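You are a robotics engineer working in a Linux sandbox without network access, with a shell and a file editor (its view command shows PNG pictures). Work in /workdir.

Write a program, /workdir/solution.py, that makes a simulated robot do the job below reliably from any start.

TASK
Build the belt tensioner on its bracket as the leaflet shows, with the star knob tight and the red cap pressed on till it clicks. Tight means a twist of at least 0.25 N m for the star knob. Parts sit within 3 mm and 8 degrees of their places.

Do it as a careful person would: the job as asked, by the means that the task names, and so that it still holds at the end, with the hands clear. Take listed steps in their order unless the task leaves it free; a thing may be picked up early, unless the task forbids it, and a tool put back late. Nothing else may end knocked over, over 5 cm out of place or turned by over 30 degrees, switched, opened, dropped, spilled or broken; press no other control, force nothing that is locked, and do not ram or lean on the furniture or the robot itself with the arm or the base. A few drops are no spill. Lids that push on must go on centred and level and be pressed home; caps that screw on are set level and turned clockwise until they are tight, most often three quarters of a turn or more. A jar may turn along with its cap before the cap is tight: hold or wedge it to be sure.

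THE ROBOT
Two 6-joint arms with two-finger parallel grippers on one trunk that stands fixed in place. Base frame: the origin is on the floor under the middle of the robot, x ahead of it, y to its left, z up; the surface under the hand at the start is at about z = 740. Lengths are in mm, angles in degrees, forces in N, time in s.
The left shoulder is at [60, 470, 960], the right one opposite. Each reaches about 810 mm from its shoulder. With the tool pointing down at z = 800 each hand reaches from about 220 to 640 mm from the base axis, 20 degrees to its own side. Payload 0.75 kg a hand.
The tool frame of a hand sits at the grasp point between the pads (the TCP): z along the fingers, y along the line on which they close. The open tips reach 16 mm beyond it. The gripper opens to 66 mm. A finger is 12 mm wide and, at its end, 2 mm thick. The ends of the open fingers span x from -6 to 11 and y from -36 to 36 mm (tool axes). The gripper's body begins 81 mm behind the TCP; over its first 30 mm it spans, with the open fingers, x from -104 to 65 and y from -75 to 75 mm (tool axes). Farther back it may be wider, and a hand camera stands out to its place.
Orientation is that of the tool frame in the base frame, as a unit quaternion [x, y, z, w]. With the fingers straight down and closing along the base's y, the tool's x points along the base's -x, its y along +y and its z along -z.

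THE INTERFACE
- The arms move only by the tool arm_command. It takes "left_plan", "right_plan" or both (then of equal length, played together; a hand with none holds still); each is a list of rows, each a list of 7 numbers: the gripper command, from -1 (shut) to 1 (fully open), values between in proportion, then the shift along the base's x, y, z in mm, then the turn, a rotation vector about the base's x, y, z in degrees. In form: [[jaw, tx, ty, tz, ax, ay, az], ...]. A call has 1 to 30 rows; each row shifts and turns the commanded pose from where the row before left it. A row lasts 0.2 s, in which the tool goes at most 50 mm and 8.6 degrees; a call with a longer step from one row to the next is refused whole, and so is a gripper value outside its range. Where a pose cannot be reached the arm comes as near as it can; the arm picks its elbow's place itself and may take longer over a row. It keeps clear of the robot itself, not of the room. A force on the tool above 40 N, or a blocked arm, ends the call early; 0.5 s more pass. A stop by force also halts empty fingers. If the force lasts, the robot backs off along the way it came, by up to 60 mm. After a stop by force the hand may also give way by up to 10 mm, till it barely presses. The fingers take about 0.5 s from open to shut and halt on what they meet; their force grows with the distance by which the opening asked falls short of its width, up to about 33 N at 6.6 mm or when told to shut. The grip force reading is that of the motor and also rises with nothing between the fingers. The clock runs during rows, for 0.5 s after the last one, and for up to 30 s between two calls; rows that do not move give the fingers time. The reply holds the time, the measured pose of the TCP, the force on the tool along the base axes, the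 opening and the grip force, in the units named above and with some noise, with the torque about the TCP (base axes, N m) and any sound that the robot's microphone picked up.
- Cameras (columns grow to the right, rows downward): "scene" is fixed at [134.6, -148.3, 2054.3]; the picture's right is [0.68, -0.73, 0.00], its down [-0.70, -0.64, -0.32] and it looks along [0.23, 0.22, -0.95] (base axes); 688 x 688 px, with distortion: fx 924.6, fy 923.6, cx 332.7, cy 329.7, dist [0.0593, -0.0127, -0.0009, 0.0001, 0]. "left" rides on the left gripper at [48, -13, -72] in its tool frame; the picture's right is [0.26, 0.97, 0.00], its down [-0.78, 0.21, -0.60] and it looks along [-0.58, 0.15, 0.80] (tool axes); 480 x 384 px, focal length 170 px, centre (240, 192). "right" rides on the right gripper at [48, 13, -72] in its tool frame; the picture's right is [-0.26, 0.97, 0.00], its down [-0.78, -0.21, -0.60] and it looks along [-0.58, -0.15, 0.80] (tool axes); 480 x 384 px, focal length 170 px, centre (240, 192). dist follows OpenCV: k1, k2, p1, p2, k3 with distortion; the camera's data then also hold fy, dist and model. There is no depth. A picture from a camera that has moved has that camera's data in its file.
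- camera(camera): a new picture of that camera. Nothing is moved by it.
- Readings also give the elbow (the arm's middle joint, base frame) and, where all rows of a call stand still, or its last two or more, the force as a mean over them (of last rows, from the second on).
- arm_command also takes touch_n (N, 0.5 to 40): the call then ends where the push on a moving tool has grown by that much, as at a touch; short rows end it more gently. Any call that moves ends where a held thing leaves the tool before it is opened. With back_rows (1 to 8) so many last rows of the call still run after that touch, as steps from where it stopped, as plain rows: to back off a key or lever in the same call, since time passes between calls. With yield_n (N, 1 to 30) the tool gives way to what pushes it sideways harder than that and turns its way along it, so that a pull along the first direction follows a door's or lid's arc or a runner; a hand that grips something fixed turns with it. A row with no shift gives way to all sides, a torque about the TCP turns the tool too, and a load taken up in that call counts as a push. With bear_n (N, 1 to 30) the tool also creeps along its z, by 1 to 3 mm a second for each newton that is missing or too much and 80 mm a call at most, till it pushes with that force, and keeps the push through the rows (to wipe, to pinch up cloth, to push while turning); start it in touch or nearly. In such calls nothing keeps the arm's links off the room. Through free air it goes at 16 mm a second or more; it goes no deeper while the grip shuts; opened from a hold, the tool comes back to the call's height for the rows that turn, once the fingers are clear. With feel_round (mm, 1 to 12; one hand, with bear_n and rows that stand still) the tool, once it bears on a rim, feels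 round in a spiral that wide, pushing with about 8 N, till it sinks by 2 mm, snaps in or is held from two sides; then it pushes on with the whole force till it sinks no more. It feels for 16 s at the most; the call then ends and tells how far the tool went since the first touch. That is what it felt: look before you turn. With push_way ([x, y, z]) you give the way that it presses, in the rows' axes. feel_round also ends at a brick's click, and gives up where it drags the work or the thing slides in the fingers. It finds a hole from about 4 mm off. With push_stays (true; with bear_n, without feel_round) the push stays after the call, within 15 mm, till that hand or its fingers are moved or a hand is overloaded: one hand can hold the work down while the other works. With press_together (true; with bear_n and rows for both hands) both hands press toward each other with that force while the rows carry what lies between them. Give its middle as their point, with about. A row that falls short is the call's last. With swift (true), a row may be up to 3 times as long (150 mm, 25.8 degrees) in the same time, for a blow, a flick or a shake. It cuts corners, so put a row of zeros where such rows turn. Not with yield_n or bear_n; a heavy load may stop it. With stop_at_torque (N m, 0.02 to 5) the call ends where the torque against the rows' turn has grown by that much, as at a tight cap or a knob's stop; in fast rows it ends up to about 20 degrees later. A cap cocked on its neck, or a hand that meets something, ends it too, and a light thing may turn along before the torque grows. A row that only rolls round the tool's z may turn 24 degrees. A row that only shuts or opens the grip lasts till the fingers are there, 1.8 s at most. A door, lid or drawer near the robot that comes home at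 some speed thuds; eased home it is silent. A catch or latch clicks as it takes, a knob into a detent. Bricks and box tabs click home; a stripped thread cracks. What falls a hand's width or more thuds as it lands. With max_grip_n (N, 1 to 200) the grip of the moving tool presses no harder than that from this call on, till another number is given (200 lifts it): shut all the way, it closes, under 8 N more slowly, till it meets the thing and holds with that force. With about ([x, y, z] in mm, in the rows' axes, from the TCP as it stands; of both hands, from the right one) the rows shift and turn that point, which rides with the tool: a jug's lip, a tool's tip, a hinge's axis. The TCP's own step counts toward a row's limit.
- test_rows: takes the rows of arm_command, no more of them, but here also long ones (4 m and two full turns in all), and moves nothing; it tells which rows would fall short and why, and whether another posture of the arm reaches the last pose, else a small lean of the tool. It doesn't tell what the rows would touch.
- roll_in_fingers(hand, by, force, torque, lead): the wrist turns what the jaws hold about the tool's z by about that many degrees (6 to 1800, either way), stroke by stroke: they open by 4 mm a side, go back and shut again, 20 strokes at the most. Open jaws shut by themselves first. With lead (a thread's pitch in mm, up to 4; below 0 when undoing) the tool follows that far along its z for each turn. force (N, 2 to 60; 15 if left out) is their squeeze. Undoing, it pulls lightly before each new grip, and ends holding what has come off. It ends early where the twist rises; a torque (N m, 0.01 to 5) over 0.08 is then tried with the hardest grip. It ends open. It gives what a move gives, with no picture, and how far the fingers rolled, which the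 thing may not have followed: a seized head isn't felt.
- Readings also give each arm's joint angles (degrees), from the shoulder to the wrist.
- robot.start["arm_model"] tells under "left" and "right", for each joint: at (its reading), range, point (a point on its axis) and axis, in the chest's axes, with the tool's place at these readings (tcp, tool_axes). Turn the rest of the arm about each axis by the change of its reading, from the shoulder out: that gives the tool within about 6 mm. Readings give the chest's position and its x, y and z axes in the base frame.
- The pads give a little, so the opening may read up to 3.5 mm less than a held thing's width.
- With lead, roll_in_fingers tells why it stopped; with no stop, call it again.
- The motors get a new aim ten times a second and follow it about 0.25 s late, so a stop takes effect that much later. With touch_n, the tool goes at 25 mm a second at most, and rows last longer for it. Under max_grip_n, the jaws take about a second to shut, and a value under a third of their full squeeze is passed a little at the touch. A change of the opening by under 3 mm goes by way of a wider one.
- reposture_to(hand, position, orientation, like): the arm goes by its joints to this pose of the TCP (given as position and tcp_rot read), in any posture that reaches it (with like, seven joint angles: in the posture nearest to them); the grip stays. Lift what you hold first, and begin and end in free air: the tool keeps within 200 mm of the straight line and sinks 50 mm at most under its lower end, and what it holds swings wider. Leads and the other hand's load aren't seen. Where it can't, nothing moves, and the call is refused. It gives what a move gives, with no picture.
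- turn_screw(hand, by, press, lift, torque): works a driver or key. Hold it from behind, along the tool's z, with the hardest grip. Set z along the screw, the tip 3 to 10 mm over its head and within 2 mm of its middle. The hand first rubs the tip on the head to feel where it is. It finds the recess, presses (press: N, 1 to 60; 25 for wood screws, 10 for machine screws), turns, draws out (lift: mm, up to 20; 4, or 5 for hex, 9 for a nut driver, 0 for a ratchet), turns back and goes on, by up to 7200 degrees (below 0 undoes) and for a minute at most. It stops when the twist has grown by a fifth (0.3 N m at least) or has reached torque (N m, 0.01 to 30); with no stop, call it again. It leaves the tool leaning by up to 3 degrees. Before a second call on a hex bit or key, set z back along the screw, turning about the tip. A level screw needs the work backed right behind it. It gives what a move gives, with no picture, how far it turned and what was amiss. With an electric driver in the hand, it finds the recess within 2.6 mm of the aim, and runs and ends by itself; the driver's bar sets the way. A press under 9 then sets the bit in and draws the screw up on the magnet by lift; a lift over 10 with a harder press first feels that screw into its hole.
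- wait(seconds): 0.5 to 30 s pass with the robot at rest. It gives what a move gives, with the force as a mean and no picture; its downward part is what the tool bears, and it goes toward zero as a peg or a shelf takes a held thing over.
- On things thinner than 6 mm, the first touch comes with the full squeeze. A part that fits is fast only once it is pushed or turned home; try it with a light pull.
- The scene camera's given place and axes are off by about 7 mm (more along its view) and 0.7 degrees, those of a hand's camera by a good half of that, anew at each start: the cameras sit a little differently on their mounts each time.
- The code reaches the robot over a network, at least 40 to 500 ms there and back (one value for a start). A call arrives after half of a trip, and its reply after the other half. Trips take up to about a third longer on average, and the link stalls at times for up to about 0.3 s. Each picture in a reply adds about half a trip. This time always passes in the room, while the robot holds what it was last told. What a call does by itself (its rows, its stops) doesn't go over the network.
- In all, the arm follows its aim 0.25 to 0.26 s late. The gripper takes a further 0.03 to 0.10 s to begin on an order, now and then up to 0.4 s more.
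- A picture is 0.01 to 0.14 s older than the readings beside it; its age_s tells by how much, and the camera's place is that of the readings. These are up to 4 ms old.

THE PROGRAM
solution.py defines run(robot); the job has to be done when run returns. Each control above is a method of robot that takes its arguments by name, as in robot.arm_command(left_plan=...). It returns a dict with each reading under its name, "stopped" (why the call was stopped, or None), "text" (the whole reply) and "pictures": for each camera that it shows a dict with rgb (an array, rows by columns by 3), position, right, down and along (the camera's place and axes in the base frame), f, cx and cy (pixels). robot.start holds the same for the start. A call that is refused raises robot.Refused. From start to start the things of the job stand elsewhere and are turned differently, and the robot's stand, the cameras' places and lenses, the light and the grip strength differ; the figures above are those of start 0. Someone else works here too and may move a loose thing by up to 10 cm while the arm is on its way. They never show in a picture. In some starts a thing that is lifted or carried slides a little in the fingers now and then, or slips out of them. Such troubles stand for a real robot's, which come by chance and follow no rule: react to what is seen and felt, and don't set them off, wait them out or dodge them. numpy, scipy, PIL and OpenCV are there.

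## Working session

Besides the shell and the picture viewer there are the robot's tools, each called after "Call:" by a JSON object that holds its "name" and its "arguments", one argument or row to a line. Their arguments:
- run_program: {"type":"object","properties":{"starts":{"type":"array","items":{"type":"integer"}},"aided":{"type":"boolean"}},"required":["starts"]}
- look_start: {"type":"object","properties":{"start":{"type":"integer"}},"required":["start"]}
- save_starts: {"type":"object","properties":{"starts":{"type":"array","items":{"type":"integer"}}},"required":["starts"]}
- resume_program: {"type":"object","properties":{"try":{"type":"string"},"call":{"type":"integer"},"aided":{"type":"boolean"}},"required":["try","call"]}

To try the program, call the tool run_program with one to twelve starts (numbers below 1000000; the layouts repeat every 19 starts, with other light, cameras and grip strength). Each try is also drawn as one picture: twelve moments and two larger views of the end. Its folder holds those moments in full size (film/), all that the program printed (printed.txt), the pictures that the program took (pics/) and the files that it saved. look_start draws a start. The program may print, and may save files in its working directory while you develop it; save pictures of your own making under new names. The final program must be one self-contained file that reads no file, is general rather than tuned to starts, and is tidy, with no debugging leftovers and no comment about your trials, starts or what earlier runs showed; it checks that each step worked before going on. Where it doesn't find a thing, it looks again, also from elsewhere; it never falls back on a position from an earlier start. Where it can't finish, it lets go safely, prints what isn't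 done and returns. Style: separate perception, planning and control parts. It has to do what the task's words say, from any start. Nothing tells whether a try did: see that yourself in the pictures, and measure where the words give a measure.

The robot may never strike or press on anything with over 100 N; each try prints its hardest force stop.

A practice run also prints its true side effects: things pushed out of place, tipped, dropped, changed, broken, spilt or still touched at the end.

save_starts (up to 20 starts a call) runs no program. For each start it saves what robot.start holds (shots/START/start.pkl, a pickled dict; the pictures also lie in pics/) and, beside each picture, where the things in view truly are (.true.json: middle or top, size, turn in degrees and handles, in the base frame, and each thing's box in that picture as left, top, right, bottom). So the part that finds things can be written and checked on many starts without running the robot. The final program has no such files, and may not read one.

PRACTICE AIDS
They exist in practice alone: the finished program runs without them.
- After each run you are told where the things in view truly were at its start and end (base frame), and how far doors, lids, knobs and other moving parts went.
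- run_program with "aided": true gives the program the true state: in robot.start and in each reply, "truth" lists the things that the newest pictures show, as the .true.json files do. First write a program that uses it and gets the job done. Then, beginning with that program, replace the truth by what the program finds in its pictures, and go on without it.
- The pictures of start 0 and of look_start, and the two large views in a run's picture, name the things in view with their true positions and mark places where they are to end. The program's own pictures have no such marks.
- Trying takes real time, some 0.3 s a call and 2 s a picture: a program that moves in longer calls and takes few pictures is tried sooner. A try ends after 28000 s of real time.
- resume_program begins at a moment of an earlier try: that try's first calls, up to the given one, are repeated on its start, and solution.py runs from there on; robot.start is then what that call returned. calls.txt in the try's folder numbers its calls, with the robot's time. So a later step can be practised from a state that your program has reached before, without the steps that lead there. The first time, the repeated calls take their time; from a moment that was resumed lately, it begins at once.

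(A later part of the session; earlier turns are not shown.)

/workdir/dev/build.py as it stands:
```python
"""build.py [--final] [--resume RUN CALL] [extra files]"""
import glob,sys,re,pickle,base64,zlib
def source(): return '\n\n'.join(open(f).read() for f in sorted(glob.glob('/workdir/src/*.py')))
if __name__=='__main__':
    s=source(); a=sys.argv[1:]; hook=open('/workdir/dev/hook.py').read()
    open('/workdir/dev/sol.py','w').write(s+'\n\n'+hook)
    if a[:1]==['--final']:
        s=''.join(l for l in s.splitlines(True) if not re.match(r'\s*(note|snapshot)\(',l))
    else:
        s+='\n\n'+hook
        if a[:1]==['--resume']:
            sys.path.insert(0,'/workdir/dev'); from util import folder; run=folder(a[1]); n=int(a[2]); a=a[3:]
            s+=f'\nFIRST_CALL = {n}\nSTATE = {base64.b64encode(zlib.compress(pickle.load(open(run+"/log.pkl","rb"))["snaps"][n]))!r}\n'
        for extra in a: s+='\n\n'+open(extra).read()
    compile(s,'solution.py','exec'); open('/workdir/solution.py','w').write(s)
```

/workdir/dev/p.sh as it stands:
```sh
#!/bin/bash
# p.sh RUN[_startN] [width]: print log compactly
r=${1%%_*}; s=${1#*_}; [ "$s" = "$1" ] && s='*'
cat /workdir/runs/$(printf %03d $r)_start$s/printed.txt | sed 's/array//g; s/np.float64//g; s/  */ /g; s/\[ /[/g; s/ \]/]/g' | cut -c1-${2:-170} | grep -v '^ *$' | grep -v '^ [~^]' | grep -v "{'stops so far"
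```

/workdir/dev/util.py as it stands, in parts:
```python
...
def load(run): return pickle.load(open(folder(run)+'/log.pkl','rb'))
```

```bash
cd /workdir; cat src/40_pictures.py src/45_edges.py
```

```text
# =====================================================================================
# Perception: cameras, and finding things by colour
# =====================================================================================

LIGHT, GREEN, RED, BLUE, GOLD, WHITE = range(6)
CHANNELS = np.array([(0.299, 0.587, 0.114), (-0.5, 1.0, -0.5), (1.0, -1.0, 0.0),
                     (-1.0, 0.0, 0.9), (1.0, 0.0, -0.6), (1.0, 0.0, 0.0)], np.float32)
BENCH_COLOUR = np.array([125.0, 160.0, 130.0], np.float32)
COLOURED_BODY = {
    **{kind: cylinder_points(0.0, 0.0, kind.radius, kind.height, 24) for kind in (WASHER, IDLER, CAP)},
    SPACER: cylinder_points(0.0, 0.0, 8.5, SPACER.height),
    BUSH: np.vstack([cylinder_points(0.0, 0.0, 16.0, 5.5, 24), cylinder_points(0.0, 0.0, 9.5, BUSH.height)]),
    KNOB: np.vstack([cylinder_points(0.0, 0.0, 18.5, 10.0, 24) + 12 * UP, cylinder_points(0.0, 0.0, 9.0, 12.0)]),
    BEARING: cylinder_points(0.0, 0.0, 13.0, 0.0, 24) + BEARING.height * UP,
    ARM: np.array(list(itertools.product(ARM_X, (-17.0, 17.0), (0.0, ARM_THICKNESS))))}


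@dataclass
class Camera:
    frame: np.ndarray
    focal: np.ndarray
    centre: np.ndarray
    distortion: np.ndarray = None

    @classmethod
    def of(cls, shot):
        axes = Rotation.from_matrix(np.array([shot["right"], shot["down"], shot["along"]]).T)
        return cls(pose(shot["position"], axes.as_matrix()),
                   np.array([shot["f"], shot.get("fy", shot["f"])]),
                   np.array([shot["cx"], shot["cy"]]) - 0.5, shot.get("dist"))

    @property
    def eye(self):
        return self.frame[:3, 3]

    def depth(self, points):
        return (points - self.eye) @ self.frame[:3, 2]

    def project(self, points):
        local = (points - self.eye) @ self.frame[:3, :3]
        flat = local[..., :2] / np.maximum(local[..., 2:], 1.0)
        if self.distortion is not None:
            square = np.minimum((flat ** 2).sum(-1, keepdims=True), 1.5)
            flat = flat * (1 + self.distortion[0] * square + self.distortion[1] * square ** 2)
        return flat * self.focal + self.centre

    def slide(self, points, z):
        """The points moved along their lines of sight to the height z."""
        return self.eye + (points - self.eye) * (z - self.eye[2]) / (points[..., 2:] - self.eye[2])


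class Picture:
    def __init__(self, shot):
        self.rgb = np.asarray(shot["rgb"], np.float32)
        self.channels = [np.ascontiguousarray(self.rgb @ weights) for weights in CHANNELS]
        self.size = np.array(self.rgb.shape[1::-1])
        self.camera = Camera.of(shot)

    def cover(self, hulls, margin):
        """The mask of the pixels that convex sets of points hide, widened by a margin."""
        mask = np.zeros(self.rgb.shape[:2], np.uint8)
        for points in hulls:
            points = points[self.camera.depth(points) > 5.0]
            if len(points) > 2:
                corners = np.clip(self.camera.project(points), -4000, 4000).round().astype(np.int32)
                cv2.fillConvexPoly(mask, cv2.convexHull(corners), 1)
        return cv2.dilate(mask, disc(margin)) > 0


def disc(radius):
    return cv2.getStructuringElement(cv2.MORPH_ELLIPSE, (2 * radius + 1, 2 * radius + 1))


@dataclass
class Patch:
    """A patch of one colour on the bench."""
    centre: np.ndarray
    sides: tuple
    yaw: float
    area: float
    cells: tuple
    on_bench: float  # the share of its surroundings that is bare bench or bracket


class PlanView:
    """A picture laid flat on the bench and sorted into the colours of the parts."""
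    CELL, LEVEL = 1.25, BENCH + PLATE_TOP

    def __init__(self, picture, hidden, area=WORK_AREA):
        self.camera, self.corner = picture.camera, np.array([area[0], area[2]])
        x, y = np.meshgrid(np.arange(area[0], area[1], self.CELL),
                           np.arange(area[2], area[3], self.CELL), indexing="ij")
        self.points = np.dstack([x, y, np.full_like(x, self.LEVEL)])
        pixels = self.camera.project(self.points).astype(np.float32)
        rgb = cv2.GaussianBlur(cv2.remap(picture.rgb, pixels, None, cv2.INTER_LINEAR), (0, 0), 0.6)
        self.seen = cv2.remap((~hidden).astype(np.uint8), pixels, None, cv2.INTER_NEAREST) > 0
        sample = rgb[self.seen][::7]
        greenish = sample[(sample @ CHANNELS[GREEN] > 0.1 * sample[:, 1]) & (sample[:, 1] > 95)]
        gains = BENCH_COLOUR / np.median(greenish if len(greenish) else [BENCH_COLOUR], axis=0)
        brightest = 255 * gains.min()
        rgb = np.minimum(rgb * gains, brightest)
        red, green, blue = cv2.split(rgb)
        self.light = rgb @ CHANNELS[LIGHT]
        self.red = self.seen & (red > 1.13 * green + 5) & (green - blue < 0.2 * red) & (red > 80)
        self.gold = (self.seen & (green - blue > np.where(green < brightest, 0.24, 0.14) * red)
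                     & (red > 0.97 * green) & (red > 70))
        self.blue = self.seen & (blue > 1.6 * red) & (blue > 1.15 * green) & (blue > 70)
        self.green = self.seen & (green > 1.08 * red + 5) & (green > 1.05 * blue + 5) & (green > 55)
        self.dark = self.seen & (rgb.max(-1) < 108) & ~(self.red | self.gold | self.blue | self.green)
        self.grey = self.seen & ~(self.red | self.gold | self.blue | self.dark | self.green)
        self.white = self.grey & (self.light > min(180.0, 0.88 * brightest))
        self.ground = self.green.copy()

    def patches(self, mask, smallest, largest, opening=0, rim=9):
        mask = ndimage.binary_fill_holes(cv2.morphologyEx(mask.astype(np.uint8), cv2.MORPH_CLOSE, disc(1)))
        labels, _ = ndimage.label(cv2.morphologyEx(mask.astype(np.uint8), cv2.MORPH_OPEN, disc(opening)))
        for number, box in enumerate(ndimage.find_objects(labels), 1):
            inside = np.pad(labels[box] == number, rim).astype(np.uint8)
            area = inside.sum() * self.CELL ** 2
            if not smallest <= area <= largest:
                continue
            round_it = cv2.dilate(inside, disc(rim)) > cv2.dilate(inside, disc(5))
            ground = np.pad(self.ground, rim)[tuple(slice(span.start, span.stop + 2 * rim) for span in box)]
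            cells = np.argwhere(inside) + (box[0].start - rim, box[1].start - rim)
            centre, (first, second), yaw = cv2.minAreaRect(cells.astype(np.float32))
            yield Patch(np.r_[self.corner + self.CELL * np.array(centre), self.LEVEL],
                        tuple(self.CELL * (side + 1) for side in sorted((first, second))),
                        yaw if first > second else yaw + 90.0, area, tuple(cells.T), ground[round_it].mean())

    def bracket(self):
        """The bracket's frame, or None."""
        for patch in self.patches(self.grey, 12000, 20000, opening=25):
            if abs(patch.sides[0] - 91) < 9 and abs(patch.sides[1] - 172) < 12 and patch.on_bench > 0.4:
                return pose((patch.centre[0], patch.centre[1] - np.mean(PLATE_Y), BENCH))
        return None

    def backdrop(self):
        """Upright cylinders (x, y, radius, top) that fill the leaflet's stand and the carton beside it."""
        posts = []
        for mask, width, height in (self.white, LEAFLET_WIDTH, 10.0), (self.gold, CARTON_WIDTH, CARTON_HEIGHT):
            for patch in self.patches(mask, 8 * width, math.inf, opening=4):
                hull = cv2.convexHull(self.points[patch.cells][:, :2].astype("f"))
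                corners = cv2.approxPolyDP(hull, 3.0, True)[:, 0].astype(float)
                left, right = max(zip(corners, np.roll(corners, -1, 0)), key=lambda ends: ends[0][1] - ends[1][1])
                seen = apart(left, right)
                if seen < width / 3 or left[0] < np.mean(WORK_AREA[:2]):
                    continue
                foot = pose(np.r_[right, BENCH], rot_z(heading(left - right) - 90.0))
                if self.bareness(apply(foot, (0.0, -30.0, 0.0))) < self.bareness(apply(foot, (0.0, seen + 30, 0.0))):
                    foot = foot @ pose((0.0, min(0.0, seen - width), 0.0))
                for back, along in itertools.product((10, 30, 50, 75), np.linspace(10, max(seen, width) - 10, 20)):
                    posts.append((*apply(foot, (back, along, 0.0))[:2], 15.0, BENCH + height + 2.5 * back))
        return posts

    def bareness(self, point):
        """The share of the bench round a point that is seen to be empty."""
        near = np.linalg.norm(self.points[..., :2] - point[:2], axis=-1) < 28.0
        return self.green[near].sum() / max(1, near.sum())

    def parts(self, bracket):
        """The loose parts in view, those that stand out most clearly first."""
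        x, y, _ = np.moveaxis(self.points - bracket[:3, 3], -1, 0)
        plate = (abs(x) < PLATE_X[1] + 3) & (y > PLATE_Y[0] - 3) & (y < PLATE_Y[1] + 3)
        self.ground = self.green | (plate & self.grey)
        white = self.white
        if (plate & self.grey).any():
            white = white & ~(plate & (self.light < 1.15 * np.median(self.light[plate & self.grey])))
        found = [(ARM, patch) for patch in self.patches(self.blue, 2500, 12000)]
        found += [(BUSH, patch) for patch in self.patches(self.gold, 350, 2500)]
        for patch in self.patches(self.red, 150, 1800):
            core = np.linalg.norm(self.points[patch.cells] - patch.centre, axis=1) < 6.0
            found.append((CAP if core.any() and self.red[patch.cells][core].mean() > 0.8 else BEARING, patch))
        for patch in self.patches(self.dark, 100, 3500, opening=3):
            found.append((KNOB if patch.sides[0] > 28.5 else SPACER, patch))
        for mask in white, self.grey & ~plate:
            for patch in self.patches(mask, 500, 9000, opening=6):
                if (self.red | self.gold)[patch.cells].mean() < 0.05 or patch.sides[0] > 46:
                    found.append((IDLER if patch.sides[0] > 46 else WASHER, patch))
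        found.sort(key=lambda entry: -entry[1].on_bench)
        parts = [self._part(kind, patch, BENCH + PLATE_TOP * (plate[patch.cells].mean() > 0.6))
                 for kind, patch in found if patch.on_bench > (0.62 if kind is SPACER else 0.45)]
        parts = [part for part in parts if part]
        by_size = sorted(parts, key=lambda part: -part.kind.radius)
        return [part for part in parts if all(apart(part.middle, other.position) > other.kind.radius
                                              for other in by_size[:by_size.index(part)])]

    def _rectangle(self, frame, points):
        """The middle and the sides of the patch that a body would make."""
        centre, sides, _ = cv2.minAreaRect(self.camera.slide(apply(frame, points), self.LEVEL)[:, :2].astype("f"))
        return np.r_[centre, self.LEVEL], np.sort(sides)

    def _openness(self, hole):
        near = np.linalg.norm(self.points - hole, axis=-1) < 9.5
        return (self.dark | self.green)[near].sum() - self.light[near].sum() / 100

    def _part(self, kind, patch, z):
        """The part that would make a patch, with or without its walls; None if the size is wrong."""
        ways = []
        for yaw in (0, 180) if kind is ARM else (0,):
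            frame, body = pose(np.r_[patch.centre[:2], z], rot_z(patch.yaw + yaw)), COLOURED_BODY[kind]
            for points in body, body[body[:, 2] == body[:, 2].max()] if kind in (WASHER, IDLER) else body:
                for _ in range(2):
                    centre, sides = self._rectangle(frame, points)
                    frame = shifted(frame, patch.centre - centre)
                excess = (patch.sides - sides) / (6.0 + np.array([0.08, 0.16]) * sides)
                hole = self.camera.slide(frame[:3, 3] + kind.height * UP, self.LEVEL)
                ways.append((-self._openness(hole) if kind is ARM else 0, abs(excess - 0.2).max(), frame))
        _, misfit, frame = min(ways, key=lambda way: way[:2])
        return Part(kind, frame) if misfit < 1.0 else None
# =====================================================================================
# Perception: measuring things by their edges
#
# An edge sample is a row of ten numbers: a point, the way the edge runs, the way its
# colour channel rises across it, and that channel.
# =====================================================================================

EDGE_NOISE = 0.5  # pixels, for one sample
FAINTEST_EDGE = np.array([7.0, 2.5, 5.0, 5.0, 5.0, 5.0])  # grey levels per pixel, by channel


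def line_edge(start, end, rising, channel, count):
    start, span = np.array(start, float), np.subtract(end, start)
    shares = (np.arange(count)[:, None] + 0.5) / count
    return np.c_[start + span * shares, np.tile(np.r_[span / length(span), rising, channel], (count, 1))]


def ring_edge(centre, radius, rising, channel, count, lobes=0.0):
    """A level ring, perhaps with six lobes; rising is +1 where the channel rises outward."""
    angles = np.linspace(0.0, 2 * math.pi, count, endpoint=False)[:, None]
    spokes = np.hstack([np.cos(angles), np.sin(angles), 0 * angles])
    radii = radius + lobes * np.cos(6 * angles)
    along = np.cross(UP, spokes) - spokes * 6 * lobes * np.sin(6 * angles) / radii
    return np.c_[centre + radii * spokes, along, rising * np.cross(along, UP), np.full(count, channel)]


def facing(edges, eye):
    """Which samples of an anticlockwise upper rim have their wall turned toward the eye."""
    return ((eye - edges[:, :3]) * np.cross(edges[:, 3:6], UP)).sum(1) > 0


def outline(rim, bottom, eye):
    """The silhouette of an upright prism, given its upper rim."""
    edges = rim.copy()
    edges[facing(rim, eye), 2] = bottom
    return edges


def beside_post(edges, eye, x, y, radius, top):
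    """The samples that an upright post does not hide."""
    start, sight = edges[:, :2] - (x, y), eye - edges[:, :3]
    nearest = -(start * sight[:, :2]).sum(1) / ((sight[:, :2] ** 2).sum(1) + 1e-9)
    share = np.clip(nearest, 0.0, np.maximum(0.0, (top - edges[:, 2]) / sight[:, 2]))
    return edges[np.linalg.norm(start + share[:, None] * sight[:, :2], axis=1) > radius + 1.0]


def box_rim(xs, ys, z, rising, channel, step=4.0, margin=1.5):
    corners = np.array([(xs[0], ys[0], z), (xs[1], ys[0], z), (xs[1], ys[1], z), (xs[0], ys[1], z)])
    sides = []
    for start, end in zip(corners, np.roll(corners, -1, axis=0)):
        along = (end - start) / length(end - start)
        sides.append(line_edge(start + margin * along, end - margin * along, rising * np.cross(along, UP),
                               channel, max(4, round(length(end - start) / step))))
    return np.vstack(sides)


def bracket_edges(eye):
    plate = box_rim(PLATE_X, PLATE_Y, PLATE_TOP - 1.4, 1, GREEN, margin=5.0)
    label = box_rim((-40.7, -29.35), (-77.2, -12.85), PLATE_TOP + 0.2, -1, LIGHT, step=3.2)
    bolts = [ring_edge((x, y, 12.9), 4.76, -1, LIGHT, 18) for x in (-34.05, 34.05) for y in (-119.05, 29.05)]
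    collar = ring_edge((0.0, -PIN_AT, COLLAR_TOP), 6.8, -1, LIGHT, 24)
    stud = ring_edge((0.0, 0.0, STUD_TOP), 2.9, -1, LIGHT, 12)
    return np.vstack([plate[~facing(plate, eye)], label, collar, stud] + bolts)


def bush_edges(eye):
    flange = ring_edge(5.5 * UP, BUSH.radius, -1, GOLD, 48)
    sleeve = ring_edge(BUSH.height * UP, 8.9, -1, GOLD, 36)
    return np.vstack([beside_post(flange, eye, 0.0, 0.0, 9.5, BUSH.height), sleeve[facing(sleeve, eye)],
                      ring_edge(BUSH.height * UP, 6.0, 1, LIGHT, 28)])


def arm_edges(eye):
    bar = outline(box_rim(ARM_X, (-17.05, 17.05), ARM_THICKNESS, -1, BLUE, step=2.5), 0.0, eye)
    holes = [ring_edge((0.0, 0.0, ARM_THICKNESS), 10.25, 1, LIGHT, 28),
             ring_edge((PIN_AT, 0.0, ARM_THICKNESS), 3.35, 1, LIGHT, 10)]
    return np.vstack([beside_post(np.vstack([bar] + holes), eye, AXLE_AT, 0.0, POST_RADIUS, 63.0),
                      ring_edge((AXLE_AT, 0.0, 62.2), 4.5, -1, LIGHT, 20)])


def washer_edges(eye):
    return np.vstack([ring_edge(WASHER.height * UP, 16.3, -1, WHITE, 48),
                      ring_edge(WASHER.height * UP, 4.58, 1, LIGHT, 24)])


def knob_outline(eye):
    return outline(ring_edge(21.0 * UP, 17.6, 1, LIGHT, 72, lobes=1.85), 12.0, eye)


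def knob_edges(eye):
    return np.vstack([knob_outline(eye), ring_edge(KNOB.height * UP, 4.1, 1, LIGHT, 18)])


def spacer_outline(eye):
    return outline(ring_edge(SPACER.height * UP, SPACER.radius, 1, LIGHT, 40), 0.0, eye)


def spacer_edges(eye):
    return np.vstack([spacer_outline(eye), ring_edge(SPACER.height * UP, 6.4, 1, LIGHT, 24)])


def see_through(radius, top, eye):
    """The bright opening of a dark part's bore, once the part is off the bench."""
    edges = ring_edge(top * UP, radius, -1, LIGHT, 24)
    edges[~facing(edges, eye), 2] = 0.0
    sight = eye - edges[:, :3]
    crossing = edges[:, :3] + sight * (top - 2 * edges[:, 2:3]) / sight[:, 2:]
    return edges[np.linalg.norm(crossing[:, :2], axis=1) < radius]


def lifted_knob_edges(eye):
    return np.vstack([knob_outline(eye), see_through(4.1, KNOB.height, eye)])


def lifted_spacer_edges(eye):
    return np.vstack([spacer_outline(eye), see_through(6.4, SPACER.height, eye)])


def bearing_edges(eye):
    return np.vstack([ring_edge(10.0 * UP, 15.6, -1, WHITE, 36), ring_edge(10.6 * UP, 13.0, -1, RED, 36),
                      ring_edge(10.6 * UP, 9.0, 1, RED, 28), ring_edge(10.0 * UP, 6.35, 1, LIGHT, 24)])


def idler_edges(eye):
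    return np.vstack([ring_edge(IDLER.height * UP, IDLER.radius, -1, WHITE, 64),
                      ring_edge(IDLER.height * UP, 16.3, 1, LIGHT, 48)])


def cap_edges(eye):
    return outline(ring_edge(14.0 * UP, 12.7, -1, RED, 56), 0.0, eye)


def lifted_cap_edges(eye):
    return ring_edge(14.5 * UP, 12.3, -1, RED, 56)


EDGES_OF = {BUSH: bush_edges, ARM: arm_edges, WASHER: washer_edges, KNOB: knob_edges,
            SPACER: spacer_edges, BEARING: bearing_edges, IDLER: idler_edges, CAP: cap_edges}
LIFTED_EDGES_OF = {**EDGES_OF, KNOB: lifted_knob_edges, SPACER: lifted_spacer_edges, CAP: lifted_cap_edges}
MOUNTED_EDGES_OF = {**EDGES_OF, KNOB: knob_outline, SPACER: spacer_outline}


class Trace:
    """Edge samples as a camera would show them."""

    def __init__(self, picture, camera, edges, hidden=None):
        pixels = camera.project(edges[:, :3])
        shown = (camera.depth(edges[:, :3]) > 10.0) & ((pixels > 4) & (pixels < picture.size - 5)).all(1)
        if hidden is not None:
            columns, rows = pixels[shown].round().astype(int).T
            shown[shown] = ~hidden[rows, columns]
        self.picture, self.points, self.pixels = picture, edges[shown, :3], pixels[shown]
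        self.channels = edges[shown, 9].astype(int)
        along, rising = (camera.project(self.points + 0.1 * edges[shown, first:first + 3]) - self.pixels
                         for first in (3, 6))
        self.along = along / (np.linalg.norm(along, axis=1, keepdims=True) + 1e-9)
        normals = self.along[:, ::-1] * (1, -1)
        self.normals = normals * np.sign((normals * rising).sum(1, keepdims=True))

    def search(self, reach):
        """How far along its normal the picture shows each sample, and whether it does."""
        steps = np.arange(-reach - 2, reach + 2.01, 0.5)
        profiles = np.zeros((len(self.pixels), len(steps)))
        for channel, aside in itertools.product(np.unique(self.channels), (-1, 0, 1)):
            chosen = self.channels == channel
            places = (self.pixels + aside * self.along)[chosen, None] + steps[:, None] * self.normals[chosen, None]
            profiles[chosen] += cv2.remap(self.picture.channels[channel], places.astype(np.float32), None,
                                          cv2.INTER_CUBIC, borderMode=cv2.BORDER_REPLICATE) / 3
        slopes = (profiles[:, 4:] - profiles[:, :-4] + profiles[:, 3:-1] - profiles[:, 1:-3]) / 3
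        before, middle, after, steps = slopes[:, :-2], slopes[:, 1:-1], slopes[:, 2:], steps[3:-3]
        merit = np.where((middle >= before) & (middle > after), middle * np.exp(-0.5 * (steps / reach) ** 2), 0)
        best = np.arange(len(merit)), merit.argmax(1)
        bend = np.minimum(before[best] - 2 * middle[best] + after[best], -1e-6)
        return (steps[best[1]] + 0.25 * (before[best] - after[best]) / bend,
                (merit[best] > 0) & (middle[best] > FAINTEST_EDGE[self.channels]))

    def best_shift(self, slopes, span):
        """The merit and the size of the shift within the span that matches the picture best."""
        merit = np.zeros((2 * span + 1, 2 * span + 1), np.float32)
        for (column, row), normal, channel in zip(self.pixels.round().astype(int), self.normals, self.channels):
            window = slopes[channel][row:row + 2 * span + 1, column:column + 2 * span + 1]
            merit += np.maximum(0.0, window @ normal) ** 2
        return merit.max(), np.array(np.unravel_index(merit.argmax(), merit.shape))[::-1] - span


class EdgeFit:
    """Finds the unknowns at which a model's edges lie on those of a picture.

    model(eye) gives the edge samples; view(unknowns) gives the camera in the model's frame.
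    Beforehand the unknowns are zero, with the given covariance.
    """

    def __init__(self, picture, hidden, model, view, covariance):
        self.picture, self.hidden, self.model, self.view = picture, hidden, model, view
        self.prior = self.covariance = covariance
        self.unknowns = np.zeros(len(covariance))
        self.shown = self.matched = 0

    @property
    def support(self):
        """The share of the samples in view that the picture bears out."""
        return self.matched / max(self.shown, 1)

    def _trace(self, unknowns, hidden):
        camera = self.view(unknowns)
        return Trace(self.picture, camera, self.model(camera.eye), hidden)

    def _jacobian(self, unknowns, points):
        here = self.view(unknowns).project(points)
        return np.dstack([(self.view(unknowns + step).project(points) - here) / 1e-3
                          for step in 1e-3 * np.eye(len(unknowns))])

    def sweep(self, span, trials=None):
        """Sets the unknowns roughly, by sliding each trial across the picture."""
        trials = [self.unknowns] if trials is None else trials
        traces = [self._trace(trial, None) for trial in trials]
        slopes = {}
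        for channel in set(np.concatenate([trace.channels for trace in traces])):
            slope = np.dstack(np.gradient(cv2.GaussianBlur(self.picture.channels[channel], (0, 0), 1.5))[::-1])
            slope /= np.linalg.norm(slope, axis=2, keepdims=True) + 0.8 * FAINTEST_EDGE[channel]
            slopes[channel] = np.pad(slope * ~self.hidden[..., None], ((span, span), (span, span), (0, 0)))
        shifts = [trace.best_shift(slopes, span) for trace in traces]
        best = int(np.argmax([merit for merit, _ in shifts]))
        if shifts[best][0] > 0:
            jacobian = self._jacobian(trials[best], traces[best].points).reshape(-1, len(self.unknowns))
            wanted = np.tile(shifts[best][1], len(traces[best].points))
            self.unknowns = trials[best] + np.linalg.solve(
                jacobian.T @ jacobian + np.linalg.inv(self.prior), jacobian.T @ wanted)
        return self

    def refine(self, reaches=(5, 3, 2, 2)):
        """Robust least squares on the edges found within ever smaller reaches."""
        count = len(self.unknowns)
        information = np.eye(count + 1) / 0.3 ** 2  # the last unknown: how far glare moves all edges
        information[:count, :count] = np.linalg.inv(self.prior)
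        for reach in reaches:
            trace = self._trace(self.unknowns, self.hidden)
            self.shown, self.matched = len(trace.points), 0
            if self.shown < 6:
                break
            offsets, found = trace.search(reach)
            offsets = offsets[found]
            jacobian = np.einsum("ij,ijk->ik", trace.normals, self._jacobian(self.unknowns, trace.points))
            jacobian = np.c_[jacobian[found], np.ones(len(offsets))]
            misses = offsets
            for _ in range(5):
                weighted = jacobian.T / (1 + (misses / (0.25 * reach)) ** 2) / EDGE_NOISE ** 2
                covariance = np.linalg.inv(weighted @ jacobian + information)
                step = covariance @ (weighted @ offsets - information[:, :count] @ self.unknowns)
                misses = offsets - jacobian @ step
            self.unknowns, self.covariance = self.unknowns + step[:count], covariance[:count, :count]
            self.matched = int((abs(misses) < 0.8).sum())
        return self
```

```bash
cd /workdir && cut -c1-200 runs/036_start210/printed.txt | head -40
```

```text
== call 0 real 0s: flanged bush
Traceback (most recent call last):
  File "solution.py", line 2040, in run
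    globals().get('experiment', Job.run)(JOB)
    ~~~~~~~~~~~~~~~~~~~~~~~~~~~~~~~~~~~~^^^^^
  File "solution.py", line 1970, in run
    self.scout.survey()
    ~~~~~~~~~~~~~~~~~^^
  File "solution.py", line 1549, in survey
    if not self.search(lambda: self.bench.bracket is not None):
           ~~~~~~~~~~~^^^^^^^^^^^^^^^^^^^^^^^^^^^^^^^^^^^^^^^^
  File "solution.py", line 1539, in search
    self.overview()
    ~~~~~~~~~~~~~^^
  File "solution.py", line 1524, in overview
    self.park(hand)
    ~~~~~~~~~^^^^^^
  File "solution.py", line 1480, in park
    hand.travel(np.r_[PARK, np.clip(hand.joints[5], -160, 160)], self.bench.posts())
    ~~~~~~~~~~~^^^^^^^^^^^^^^^^^^^^^^^^^^^^^^^^^^^^^^^^^^^^^^^^^^^^^^^^^^^^^^^^^^^^^
  File "solution.py", line 1442, in travel
    self.send()
    ~~~~~~~~~^^
  File "solution.py", line 1417, in send
    reply = self.robot.arm_command(**{f"{self.name}_plan": rows[first:first + MOST_ROWS]})
  File "solution.py", line 2001, in call
    H = {h.name: dict(command=h.command.copy(), aim=h.aim.copy(), drag=h.lag.drag.copy(), sizes=h.lag.sizes.copy(), pressing=h.pressing, errors=h.calibration.errors.copy()) for h in JOB.hands} if 'JOB
                                                                                                ^^^^^^^^^^^
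AttributeError: 'Lag' object has no attribute 'sizes'
== call 1 real 2s: end
                                                                                                                                                                                                        
```

```bash
cd /workdir && sed -i 's/sizes=h.lag.sizes.copy()/friction=h.lag.friction.copy()/' dev/hook.py && python3 dev/build.py
```

```text
(no output)
```

Call:
{"name": "run_program", "arguments": {
  "starts": [210,300,301,302,303,304,305,306,307,308,309,310],
  "aided": true
}}

```text
start 210: the program ran to its end; ended at 499 s after 271 calls; force stops 0; side effects: none; picture: runs/037_start210/film.png
truly, at the start (base frame, mm): flanged bush middle [392.0, 263.0, 750.0], turned 119.0 degrees; tensioner arm middle [573.0, 404.0, 771.0], turned 45.0 degrees; clamp washer middle [676.0, 212.0, 744.0], turned -52.0 degrees; axle spacer middle [370.0, -147.0, 745.0], turned 133.0 degrees; sealed bearing middle [434.0, -57.0, 745.0], turned -134.0 degrees; flanged idler middle [600.0, -150.0, 755.0], turned -53.0 degrees; sealed bearing middle [398.0, 165.0, 745.0], turned 81.0 degrees; star knob middle [552.0, 307.0, 752.0], turned 164.0 degrees; retaining cap middle [610.0, 95.0, 747.0], turned -53.0 degrees
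truly, at the end (base frame, mm): tensioner arm middle [520.0, 151.0, 787.0], turned -90.0 degrees; clamp washer middle [520.0, 194.0, 774.0], turned -83.0 degrees; sealed bearing middle [520.0, 106.0, 805.0], turned -106.0 degrees; flanged idler middle [520.0, 106.0, 795.0], turned 21.0 degrees; star knob middle [520.0, 195.0, 789.0], turned 92.0 degrees; retaining cap middle [520.0, 105.0, 818.0], turned -34.0 degrees

start 300: the program ran to its end; ended at 533 s after 282 calls; force stops 0; side effects: none; picture: runs/037_start300/film.png
truly, at the start (base frame, mm): flanged bush middle [690.0, 228.0, 750.0], turned -147.0 degrees; tensioner arm middle [515.0, 336.0, 771.0], turned -133.0 degrees; clamp washer middle [621.0, 89.0, 744.0], turned 130.0 degrees; axle spacer middle [441.0, -52.0, 745.0], turned -100.0 degrees; sealed bearing middle [518.0, -27.0, 745.0], turned 173.0 degrees; flanged idler middle [553.0, -192.0, 755.0], turned 96.0 degrees; sealed bearing middle [375.0, -148.0, 745.0], turned 86.0 degrees; star knob middle [301.0, 289.0, 752.0], turned -42.0 degrees; retaining cap middle [394.0, 90.0, 747.0], turned -113.0 degrees
truly, at the end (base frame, mm): tensioner arm middle [520.0, 150.0, 787.0], turned -90.0 degrees; clamp washer middle [520.0, 194.0, 774.0], turned 157.0 degrees; sealed bearing middle [520.0, 105.0, 805.0], turned -161.0 degrees; flanged idler middle [520.0, 104.0, 795.0], turned 177.0 degrees; star knob middle [520.0, 195.0, 789.0], turned -149.0 degrees; retaining cap middle [520.0, 105.0, 818.0], turned -107.0 degrees

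start 301: the program ran to its end; ended at 616 s after 298 calls; force stops 1, the hardest at 40 N; side effects: none; picture: runs/037_start301/film.png
truly, at the start (base frame, mm): flanged bush middle [429.0, 233.0, 750.0], turned -119.0 degrees; tensioner arm middle [531.0, 424.0, 771.0], turned 115.0 degrees; clamp washer middle [627.0, 206.0, 744.0], turned 93.0 degrees; axle spacer middle [617.0, -33.0, 745.0], turned 138.0 degrees; sealed bearing middle [500.0, -130.0, 745.0], turned 176.0 degrees; flanged idler middle [511.0, -11.0, 755.0], turned 102.0 degrees; sealed bearing middle [308.0, 33.0, 745.0], turned 103.0 degrees; star knob middle [323.0, 347.0, 752.0], turned -39.0 degrees; retaining cap middle [431.0, -244.0, 747.0], turned 155.0 degrees
truly, at the end (base frame, mm): tensioner arm middle [520.0, 151.0, 787.0], turned -90.0 degrees; clamp washer middle [520.0, 195.0, 774.0], turned 98.0 degrees; sealed bearing middle [521.0, 105.0, 805.0], turned -114.0 degrees; flanged idler middle [521.0, 105.0, 795.0], turned 120.0 degrees; star knob middle [520.0, 195.0, 789.0], turned -97.0 degrees; retaining cap middle [521.0, 106.0, 818.0], turned -170.0 degrees

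start 302: the program ran to its end; ended at 524 s after 276 calls; force stops 0; side effects: none; picture: runs/037_start302/film.png
truly, at the start (base frame, mm): flanged bush middle [391.0, 30.0, 750.0], turned -101.0 degrees; tensioner arm middle [605.0, 277.0, 771.0], turned -48.0 degrees; clamp washer middle [453.0, 312.0, 744.0], turned -128.0 degrees; axle spacer middle [501.0, -17.0, 745.0], turned 89.0 degrees; sealed bearing middle [518.0, -79.0, 745.0], turned -177.0 degrees; flanged idler middle [634.0, 137.0, 755.0], turned -147.0 degrees; sealed bearing middle [436.0, -82.0, 745.0], turned 112.0 degrees; star knob middle [724.0, 343.0, 752.0], turned 129.0 degrees; retaining cap middle [516.0, 250.0, 747.0], turned -47.0 degrees
truly, at the end (base frame, mm): tensioner arm middle [520.0, 101.0, 787.0], turned -89.0 degrees; clamp washer middle [520.0, 145.0, 774.0], turned -110.0 degrees; sealed bearing middle [521.0, 55.0, 805.0], turned -156.0 degrees; flanged idler middle [521.0, 55.0, 795.0], turned -147.0 degrees; star knob middle [520.0, 145.0, 789.0], turned 11.0 degrees; retaining cap middle [521.0, 55.0, 818.0], turned -73.0 degrees

start 303: the program ran to its end; ended at 520 s after 255 calls; force stops 1, the hardest at 40 N; side effects: none; picture: runs/037_start303/film.png
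truly, at the start (base frame, mm): flanged bush middle [619.0, 60.0, 750.0], turned 160.0 degrees; tensioner arm middle [375.0, 363.0, 771.0], turned 53.0 degrees; clamp washer middle [642.0, 179.0, 744.0], turned -2.0 degrees; axle spacer middle [632.0, 258.0, 745.0], turned 56.0 degrees; sealed bearing middle [437.0, -45.0, 745.0], turned 107.0 degrees; flanged idler middle [316.0, -49.0, 755.0], turned 104.0 degrees; sealed bearing middle [573.0, -240.0, 745.0], turned 40.0 degrees; star knob middle [618.0, 315.0, 752.0], turned 86.0 degrees; retaining cap middle [376.0, 193.0, 747.0], turned -41.0 degrees
truly, at the end (base frame, mm): tensioner arm middle [520.0, 101.0, 787.0], turned -90.0 degrees; clamp washer middle [520.0, 145.0, 774.0], turned -23.0 degrees; flanged idler middle [521.0, 55.0, 795.0], turned 131.0 degrees; sealed bearing middle [521.0, 55.0, 805.0], turned 45.0 degrees; star knob middle [520.0, 145.0, 789.0], turned 14.0 degrees; retaining cap middle [520.0, 55.0, 818.0], turned -71.0 degrees

start 304: the program ran to its end; ended at 699 s after 305 calls; force stops 0; side effects: none; picture: runs/037_start304/film.png
truly, at the start (base frame, mm): flanged bush middle [408.0, 126.0, 750.0], turned 137.0 degrees; tensioner arm middle [625.0, 157.0, 771.0], turned -90.0 degrees; clamp washer middle [480.0, 419.0, 744.0], turned 0.0 degrees; axle spacer middle [456.0, -21.0, 745.0], turned -93.0 degrees; sealed bearing middle [433.0, 35.0, 745.0], turned -161.0 degrees; flanged idler middle [611.0, 4.0, 755.0], turned -109.0 degrees; sealed bearing middle [503.0, -132.0, 745.0], turned 87.0 degrees; star knob middle [336.0, 283.0, 752.0], turned 171.0 degrees; retaining cap middle [383.0, -249.0, 747.0], turned 125.0 degrees
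truly, at the end (base frame, mm): tensioner arm middle [521.0, 101.0, 787.0], turned -89.0 degrees; clamp washer middle [520.0, 144.0, 774.0], turned -10.0 degrees; flanged idler middle [521.0, 55.0, 795.0], turned 8.0 degrees; sealed bearing middle [521.0, 55.0, 805.0], turned 117.0 degrees; star knob middle [520.0, 145.0, 789.0], turned 74.0 degrees; retaining cap middle [521.0, 55.0, 818.0], turned -162.0 degrees

start 305: the program ran to its end; ended at 525 s after 268 calls; force stops 0; side effects: none; picture: runs/037_start305/film.png
truly, at the start (base frame, mm): flanged bush middle [392.0, 263.0, 750.0], turned 119.0 degrees; tensioner arm middle [573.0, 404.0, 771.0], turned 45.0 degrees; clamp washer middle [676.0, 212.0, 744.0], turned -52.0 degrees; axle spacer middle [370.0, -147.0, 745.0], turned 133.0 degrees; sealed bearing middle [434.0, -57.0, 745.0], turned -134.0 degrees; flanged idler middle [600.0, -150.0, 755.0], turned -53.0 degrees; sealed bearing middle [398.0, 165.0, 745.0], turned 81.0 degrees; star knob middle [552.0, 307.0, 752.0], turned 164.0 degrees; retaining cap middle [610.0, 95.0, 747.0], turned -53.0 degrees
truly, at the end (base frame, mm): tensioner arm middle [520.0, 151.0, 787.0], turned -90.0 degrees; clamp washer middle [520.0, 194.0, 774.0], turned -73.0 degrees; sealed bearing middle [520.0, 105.0, 805.0], turned -125.0 degrees; flanged idler middle [520.0, 105.0, 795.0], turned 25.0 degrees; star knob middle [520.0, 195.0, 789.0], turned 91.0 degrees; retaining cap middle [520.0, 105.0, 818.0], turned -79.0 degrees

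start 306: the program ran to its end; ended at 540 s after 293 calls; force stops 0; side effects: none; picture: runs/037_start306/film.png
truly, at the start (base frame, mm): flanged bush middle [552.0, 210.0, 750.0], turned 112.0 degrees; tensioner arm middle [314.0, 172.0, 771.0], turned -37.0 degrees; clamp washer middle [371.0, 42.0, 744.0], turned -58.0 degrees; axle spacer middle [676.0, -377.0, 745.0], turned -65.0 degrees; sealed bearing middle [706.0, 253.0, 745.0], turned -31.0 degrees; flanged idler middle [588.0, -218.0, 755.0], turned 9.0 degrees; sealed bearing middle [588.0, -290.0, 745.0], turned 142.0 degrees; retaining cap middle [481.0, 70.0, 747.0], turned 145.0 degrees
truly, at the end (base frame, mm): tensioner arm middle [570.0, 50.0, 787.0], turned -91.0 degrees; clamp washer middle [571.0, 95.0, 774.0], turned -33.0 degrees; sealed bearing middle [569.0, 5.0, 805.0], turned -49.0 degrees; flanged idler middle [570.0, 5.0, 795.0], turned 48.0 degrees; star knob middle [570.0, 95.0, 789.0], turned -4.0 degrees; retaining cap middle [569.0, 5.0, 818.0], turned 123.0 degrees

start 307: the program ran to its end; ended at 587 s after 309 calls; force stops 0; side effects: none; picture: runs/037_start307/film.png
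truly, at the start (base frame, mm): flanged bush middle [539.0, 254.0, 750.0], turned 109.0 degrees; tensioner arm middle [300.0, 23.0, 771.0], turned -75.0 degrees; clamp washer middle [648.0, 330.0, 744.0], turned 171.0 degrees; axle spacer middle [615.0, 17.0, 745.0], turned 33.0 degrees; sealed bearing middle [389.0, -412.0, 745.0], turned 61.0 degrees; flanged idler middle [498.0, -267.0, 755.0], turned 161.0 degrees; sealed bearing middle [268.0, -195.0, 745.0], turned -43.0 degrees; star knob middle [421.0, 20.0, 752.0], turned -79.0 degrees; retaining cap middle [357.0, -211.0, 747.0], turned 32.0 degrees
truly, at the end (base frame, mm): tensioner arm middle [520.0, -49.0, 787.0], turned -90.0 degrees; clamp washer middle [521.0, -5.0, 774.0], turned 121.0 degrees; axle spacer middle [520.0, -95.0, 775.0], turned -34.0 degrees; sealed bearing middle [520.0, -95.0, 805.0], turned 54.0 degrees; flanged idler middle [520.0, -95.0, 795.0], turned 162.0 degrees; star knob middle [520.0, -5.0, 789.0], turned -165.0 degrees; retaining cap middle [520.0, -94.0, 818.0], turned 57.0 degrees

start 308: the program ran to its end; ended at 559 s after 303 calls; force stops 0; side effects: none; picture: runs/037_start308/film.png
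truly, at the start (base frame, mm): flanged bush middle [303.0, 228.0, 750.0], turned -19.0 degrees; tensioner arm middle [472.0, 72.0, 771.0], turned -133.0 degrees; clamp washer middle [610.0, 310.0, 744.0], turned 77.0 degrees; axle spacer middle [385.0, -104.0, 745.0], turned 165.0 degrees; sealed bearing middle [584.0, -274.0, 745.0], turned -41.0 degrees; flanged idler middle [729.0, -351.0, 755.0], turned -129.0 degrees; sealed bearing middle [372.0, -194.0, 745.0], turned 35.0 degrees; star knob middle [458.0, 203.0, 752.0], turned -65.0 degrees; retaining cap middle [666.0, -171.0, 747.0], turned -81.0 degrees
truly, at the end (base frame, mm): tensioner arm middle [520.0, -49.0, 787.0], turned -90.0 degrees; clamp washer middle [520.0, -5.0, 774.0], turned 34.0 degrees; axle spacer middle [520.0, -95.0, 775.0], turned 144.0 degrees; sealed bearing middle [520.0, -95.0, 805.0], turned -9.0 degrees; flanged idler middle [520.0, -94.0, 795.0], turned -88.0 degrees; star knob middle [520.0, -5.0, 789.0], turned 176.0 degrees; retaining cap middle [520.0, -95.0, 818.0], turned -56.0 degrees

start 309: the program ran to its end; ended at 487 s after 268 calls; force stops 0; side effects: none; picture: runs/037_start309/film.png
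truly, at the start (base frame, mm): flanged bush middle [688.0, 314.0, 750.0], turned -124.0 degrees; tensioner arm middle [382.0, 380.0, 771.0], turned 73.0 degrees; clamp washer middle [471.0, 231.0, 744.0], turned -52.0 degrees; axle spacer middle [549.0, 187.0, 745.0], turned -106.0 degrees; sealed bearing middle [534.0, -163.0, 745.0], turned 146.0 degrees; flanged idler middle [611.0, -96.0, 755.0], turned 64.0 degrees; sealed bearing middle [447.0, -253.0, 745.0], turned 129.0 degrees; star knob middle [574.0, 253.0, 752.0], turned 70.0 degrees; retaining cap middle [429.0, 78.0, 747.0], turned -59.0 degrees
truly, at the end (base frame, mm): tensioner arm middle [520.0, 51.0, 787.0], turned -90.0 degrees; clamp washer middle [520.0, 94.0, 774.0], turned -75.0 degrees; axle spacer middle [520.0, 5.0, 775.0], turned -111.0 degrees; sealed bearing middle [520.0, 5.0, 805.0], turned 150.0 degrees; flanged idler middle [520.0, 5.0, 795.0], turned 81.0 degrees; star knob middle [520.0, 95.0, 789.0], turned -16.0 degrees; retaining cap middle [520.0, 5.0, 818.0], turned -74.0 degrees

start 310: the program ran to its end; ended at 538 s after 302 calls; force stops 0; side effects: none; picture: runs/037_start310/film.png
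truly, at the start (base frame, mm): flanged bush middle [431.0, 98.0, 750.0], turned -78.0 degrees; tensioner arm middle [459.0, 399.0, 771.0], turned -162.0 degrees; clamp washer middle [398.0, -95.0, 744.0], turned -137.0 degrees; axle spacer middle [543.0, -358.0, 745.0], turned 70.0 degrees; sealed bearing middle [574.0, -183.0, 745.0], turned 125.0 degrees; flanged idler middle [613.0, -311.0, 755.0], turned -44.0 degrees; sealed bearing middle [440.0, -360.0, 745.0], turned 167.0 degrees; star knob middle [572.0, 62.0, 752.0], turned 51.0 degrees; retaining cap middle [316.0, -182.0, 747.0], turned -50.0 degrees
truly, at the end (base frame, mm): tensioner arm middle [520.0, -50.0, 787.0], turned -91.0 degrees; clamp washer middle [520.0, -5.0, 774.0], turned -122.0 degrees; sealed bearing middle [519.0, -95.0, 805.0], turned 137.0 degrees; flanged idler middle [519.0, -96.0, 795.0], turned -6.0 degrees; sealed bearing middle [519.0, -96.0, 785.0], turned 157.0 degrees; star knob middle [520.0, -5.0, 789.0], turned -16.0 degrees; retaining cap middle [519.0, -95.0, 818.0], turned -92.0 degrees
```

```bash
cd /workdir; cat dev/ev.sh; dev/ev.sh 37 170 14
```

```text
#!/bin/bash
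# ev.sh RUN : the notable events of all starts of a run
for d in /workdir/runs/$(printf %03d $1)_start*; do s=${d##*start}; echo "--- $s $(/workdir/dev/p.sh $1_$s | grep ': end' | cut -c4-)"
/workdir/dev/p.sh $1_$s 400 | sed 's/ \[(\[.*//' | grep "Trouble\|Error\|^ !\|None$\|None \[\]\|searched\|tight False\|Not done\|EVENT" | grep -v "\] arm \|{'heard': 'snap'}\|so far\|seated" | cut -c1-${2:-150} | head -${3:-14}; done
--- 210 call 271 real 702s: end
--- 300 call 282 real 732s: end
 ! 30 arm_command {'stopped': 'stopped in row 10 (left hand): the held thing left the tool; the commanded pose is now the measured one', 'stopped in row 10 (left hand)': 
Trouble: the flanged bush has slipped out of the fingers.
--- 301 call 298 real 817s: end
 ! 109 arm_command {'stopped': 'stopped in row 2 (left hand): the force on the tool passed its limit at 40 N (the readings are from after the stop); the commanded pose is
--- 302 call 276 real 760s: end
[69] locate clamp washer 8/72 [444.27 300.8 740.] None
[252] EVENT tamped -0.41
--- 303 call 255 real 744s: end
 ! 107 arm_command {'stopped': 'stopped in row 2 (left hand): the force on the tool passed its limit at 40 N (the readings are from after the stop); the commanded pose is
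--- 304 call 305 real 971s: end
[23] locate flanged bush 10/92 [414.01 113.92 740.] None
 ! 221 arm_command {'stopped': 'stopped in row 30 (right hand): the held thing left the tool; the commanded pose is now the measured one', 'stopped in row 30 (right hand)
Trouble: the flanged idler has slipped out of the fingers.
[277] EVENT tamped 0.17
--- 305 call 268 real 719s: end
--- 306 call 293 real 778s: end
--- 307 call 309 real 836s: end
--- 308 call 303 real 775s: end
Trouble: the fingers missed the retaining cap.
[279] locate retaining cap 3/45 [667.19 -161.96 739.91] None
--- 309 call 268 real 689s: end
--- 310 call 302 real 768s: end
```

```bash
cd /workdir && for s in 301 303; do grep -B4 -A6 "force on the tool passed" runs/037_start$s/printed.txt | cut -c1-170; done; dev/p.sh 37_308 210 | grep -B8 -A8 "missed"; python3 - <<'E'
import sys; sys.path.insert(0,'dev')
from util import *
np.set_printoptions(linewidth=220,suppress=True,precision=2)
for r,c in ('37_301',109),('37_303',107),('35_209',111):
    for n,name,k,o,H in load(r)['log']:
        if n==c: print(np.array(k['left_plan'])); print(o['text'][:700])
E
```

```text
[107] hold 63/69 35.3 [-0.06 -0.07  2.09  0.35  0.84 -0.12]
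[107] off [ 0.09 -1.72 13.   -1.12  0.03  0.08]
== call 107 real 250s: aligned
[108] down 4.2 [ 2.17 -1.31  5.32] [-2.1, 0.8, 2.2]
  ! 109 arm_command {'stopped': 'stopped in row 2 (left hand): the force on the tool passed its limit at 40 N (the readings are from after the stop); the commanded pose i
[109] down 2.32 [ 0.22 -0.83  2.84] [-0.4, 0.5, 0.5]
[110] down -4.5 [ 0.52 -0.95  2.54] [-4.2, 4.5, 15.9]
[112] pull 0.48 [3.7, -3.1, -11.7]
== call 113 real 269s: tighten
[113] stroke left 0 19
[115] bracket 138/138
[105] hold 70/73 35.2 [ 0.66 -0.05  1.36  0.2  -0.78 -0.58]
[105] off [-1.56 -0.11 12.39  0.24 -0.04 -0.32]
== call 105 real 227s: aligned
[106] down 3.59 [-2.1  0.8  2.6] [-5.0, 3.1, 2.8]
  ! 107 arm_command {'stopped': 'stopped in row 2 (left hand): the force on the tool passed its limit at 40 N (the readings are from after the stop); the commanded pose i
[107] down -4.5 [0.59 0.38 2.92] [2.3, -0.1, 1.7]
[108] down -5.0 [1.08 0.42 2.71] [-7.5, 6.4, 12.1]
[110] pull 0.31 [21.0, -11.9, -9.6]
== call 111 real 247s: tighten
[111] stroke left 0 19
[113] bracket 127/127
[267] seated 113/113 78/78 [0.07 0.63 -0.97 -0.06 0.18 0.] [([519.0, -95.0, 805.0], [800.0, 810.0], -10.0, 0), ([519.0, -94.0, 785.0], [780.0, 790.0], 5.0, 0)]
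== call 267 real 685s: retaining cap
[267] plan retaining cap right (32, 192, ([519.96, -85.59, 809.5]), (0.24))
[269] locate retaining cap 56/56 [668.33 -162.23 740.] [-1.65 -0.15 -0.05 0.02 -0.01 0.] [([666.0, -171.0, 747.0], [740.0, 755.0], -81.0, 0)]
[269] plan retaining cap right (32, 228, ([519.96, -85.59, 809.5]), (0.23))
[272] locate retaining cap 56/56 [666.68 -162.38 739.95] [0.51 0.42 -0.04 -0.01 0.02 -0.] [([666.0, -171.0, 747.0], [740.0, 755.0], -81.0, 0)]
[274] at grip [-0.05 -0.14 -1.07 -0.24 -0.34 0.02]
[275] closed 0.2 25.5 [-0.44 0.09 -1.14 0.08 -0.09 -0.08]
Trouble: the fingers missed the retaining cap.
== call 275 real 701s: trouble
== call 276 real 702s: retaining cap
[276] plan retaining cap right (32, 192, ([519.96, -85.59, 809.5]), (0.23))
[279] locate retaining cap 3/45 [667.19 -161.96 739.91] None [([640.0, -116.0, 747.0], [740.0, 755.0], -74.0, 0)]
[279] locate retaining cap 28/28 [667.19 -161.96 739.91] [-27.34 56.03 -1.7 7.52 2.1 -0.] [([640.0, -116.0, 747.0], [740.0, 755.0], -74.0, 0)]
[279] plan retaining cap right (40, 240, ([519.96, -85.59, 809.5]), (1.05))
[282] locate retaining cap 54/56 [639.85 -105.93 738.21] [0.85 0.27 0. -0. -0.04 -0.] [([640.0, -116.0, 747.0], [740.0, 755.0], -74.0, 0)]
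[286] at grip [0.85 -0.79 -0.33 0.29 -0.21 -0.3]
[[-1.   -1.75  0.69 -1.58  0.12  0.29 -0.  ]
 [-1.   -1.11  0.68 -1.93  0.01  0.01 -0.01]]
time_s: 190.2
left_position: [517.9, 201.5, 809.0]
left_tcp_rot: [-0.683, 0.694, -0.173, -0.148]
left_force: [-0.4, 0.5, 0.5]
left_moment: [0.0, -0.04, -0.1]
left_finger_gap: 35.4
left_gripper_force: 23.7
left_joint angles: [21.7, 39.5, 0.0, 84.1, 31.9, 49.1, 91.1]
left_elbow: [278.4, 383.1, 1153.3]
right_position: [357.9, -523.4, 1069.5]
right_tcp_rot: [0.994, 0.111, 0.005, 0.003]
right_force: [0.6, 1.1, 0.5]
right_moment: [0.0, -0.02, 0.0]
right_finger_gap: 66.2
right_gripper_force: 0.0
right_joint angles: [-10.0, -11.2, 0.0, 100.5, -0.1, 90.0, 157.1]
right_elbow: [59.7, -471.2, 1267.0]
left joints allow a turn about the tool's z of: [260.0, -80.0]
chest position: [0.1, 0.0, 959.9]
chest a
[[-1.    1.07 -0.57  1.13 -0.1  -0.19  0.  ]
 [-1.    0.36 -0.18 -2.88 -0.    0.   -0.02]
 [-1.    0.34 -0.17 -2.88 -0.    0.   -0.02]
 [-1.    0.27 -0.13 -2.31 -0.    0.   -0.01]]
time_s: 176.0
left_position: [515.1, 149.9, 802.2]
left_tcp_rot: [0.7, -0.681, 0.157, 0.148]
left_force: [2.3, -0.1, 1.7]
left_moment: [-0.08, 0.2, -0.07]
left_finger_gap: 35.3
left_gripper_force: 21.7
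left_joint angles: [27.6, 43.8, 0.0, 76.6, 28.5, 50.1, 102.3]
left_elbow: [282.0, 352.5, 1134.1]
right_position: [359.4, -524.9, 1070.6]
right_tcp_rot: [0.993, 0.117, 0.004, 0.0]
right_force: [-0.3, -0.1, -0.1]
right_moment: [0.0, 0.0, -0.02]
right_finger_gap: 66.0
right_gripper_force: 0.0
right_joint angles: [-10.4, -10.7, 0.0, 99.9, 0.1, 90.4, 156.2]
right_elbow: [61.2, -470.0, 1265.5]
left joints allow a turn about the tool's z of: [270.0, -70.0]
chest position: [-0.1, -0.1, 959.8]
chest ax
[[-1.   -0.32  0.17 -1.07  0.03  0.21  0.05]
 [-1.    0.16  0.04 -2.69 -0.    0.   -0.02]
 [-1.    0.15  0.05 -2.69 -0.    0.   -0.02]
 [-1.    0.13  0.06 -2.69 -0.    0.01 -0.02]]
time_s: 218.3
left_position: [514.7, 135.6, 812.2]
left_tcp_rot: [0.938, 0.235, 0.244, -0.071]
left_force: [-4.5, 4.0, 0.0]
left_moment: [-0.39, -0.37, -0.15]
left_finger_gap: 35.0
left_gripper_force: 32.6
left_joint angles: [46.1, 48.0, 0.0, 67.7, -33.1, 61.2, -90.3]
left_elbow: [238.3, 280.6, 1117.1]
right_position: [358.6, -523.9, 1070.7]
right_tcp_rot: [0.993, 0.114, 0.003, 0.003]
right_force: [-0.8, -0.2, 0.1]
right_moment: [-0.01, 0.01, 0.0]
right_finger_gap: 66.1
right_gripper_force: 0.2
right_joint angles: [-10.1, -10.9, 0.0, 100.1, -0.2, 90.4, 156.8]
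right_elbow: [58.9, -469.1, 1265.1]
left joints allow a turn about the tool's z of: [80.0, -260.0]
chest position: [-0.1, -0.0, 959.9]
```

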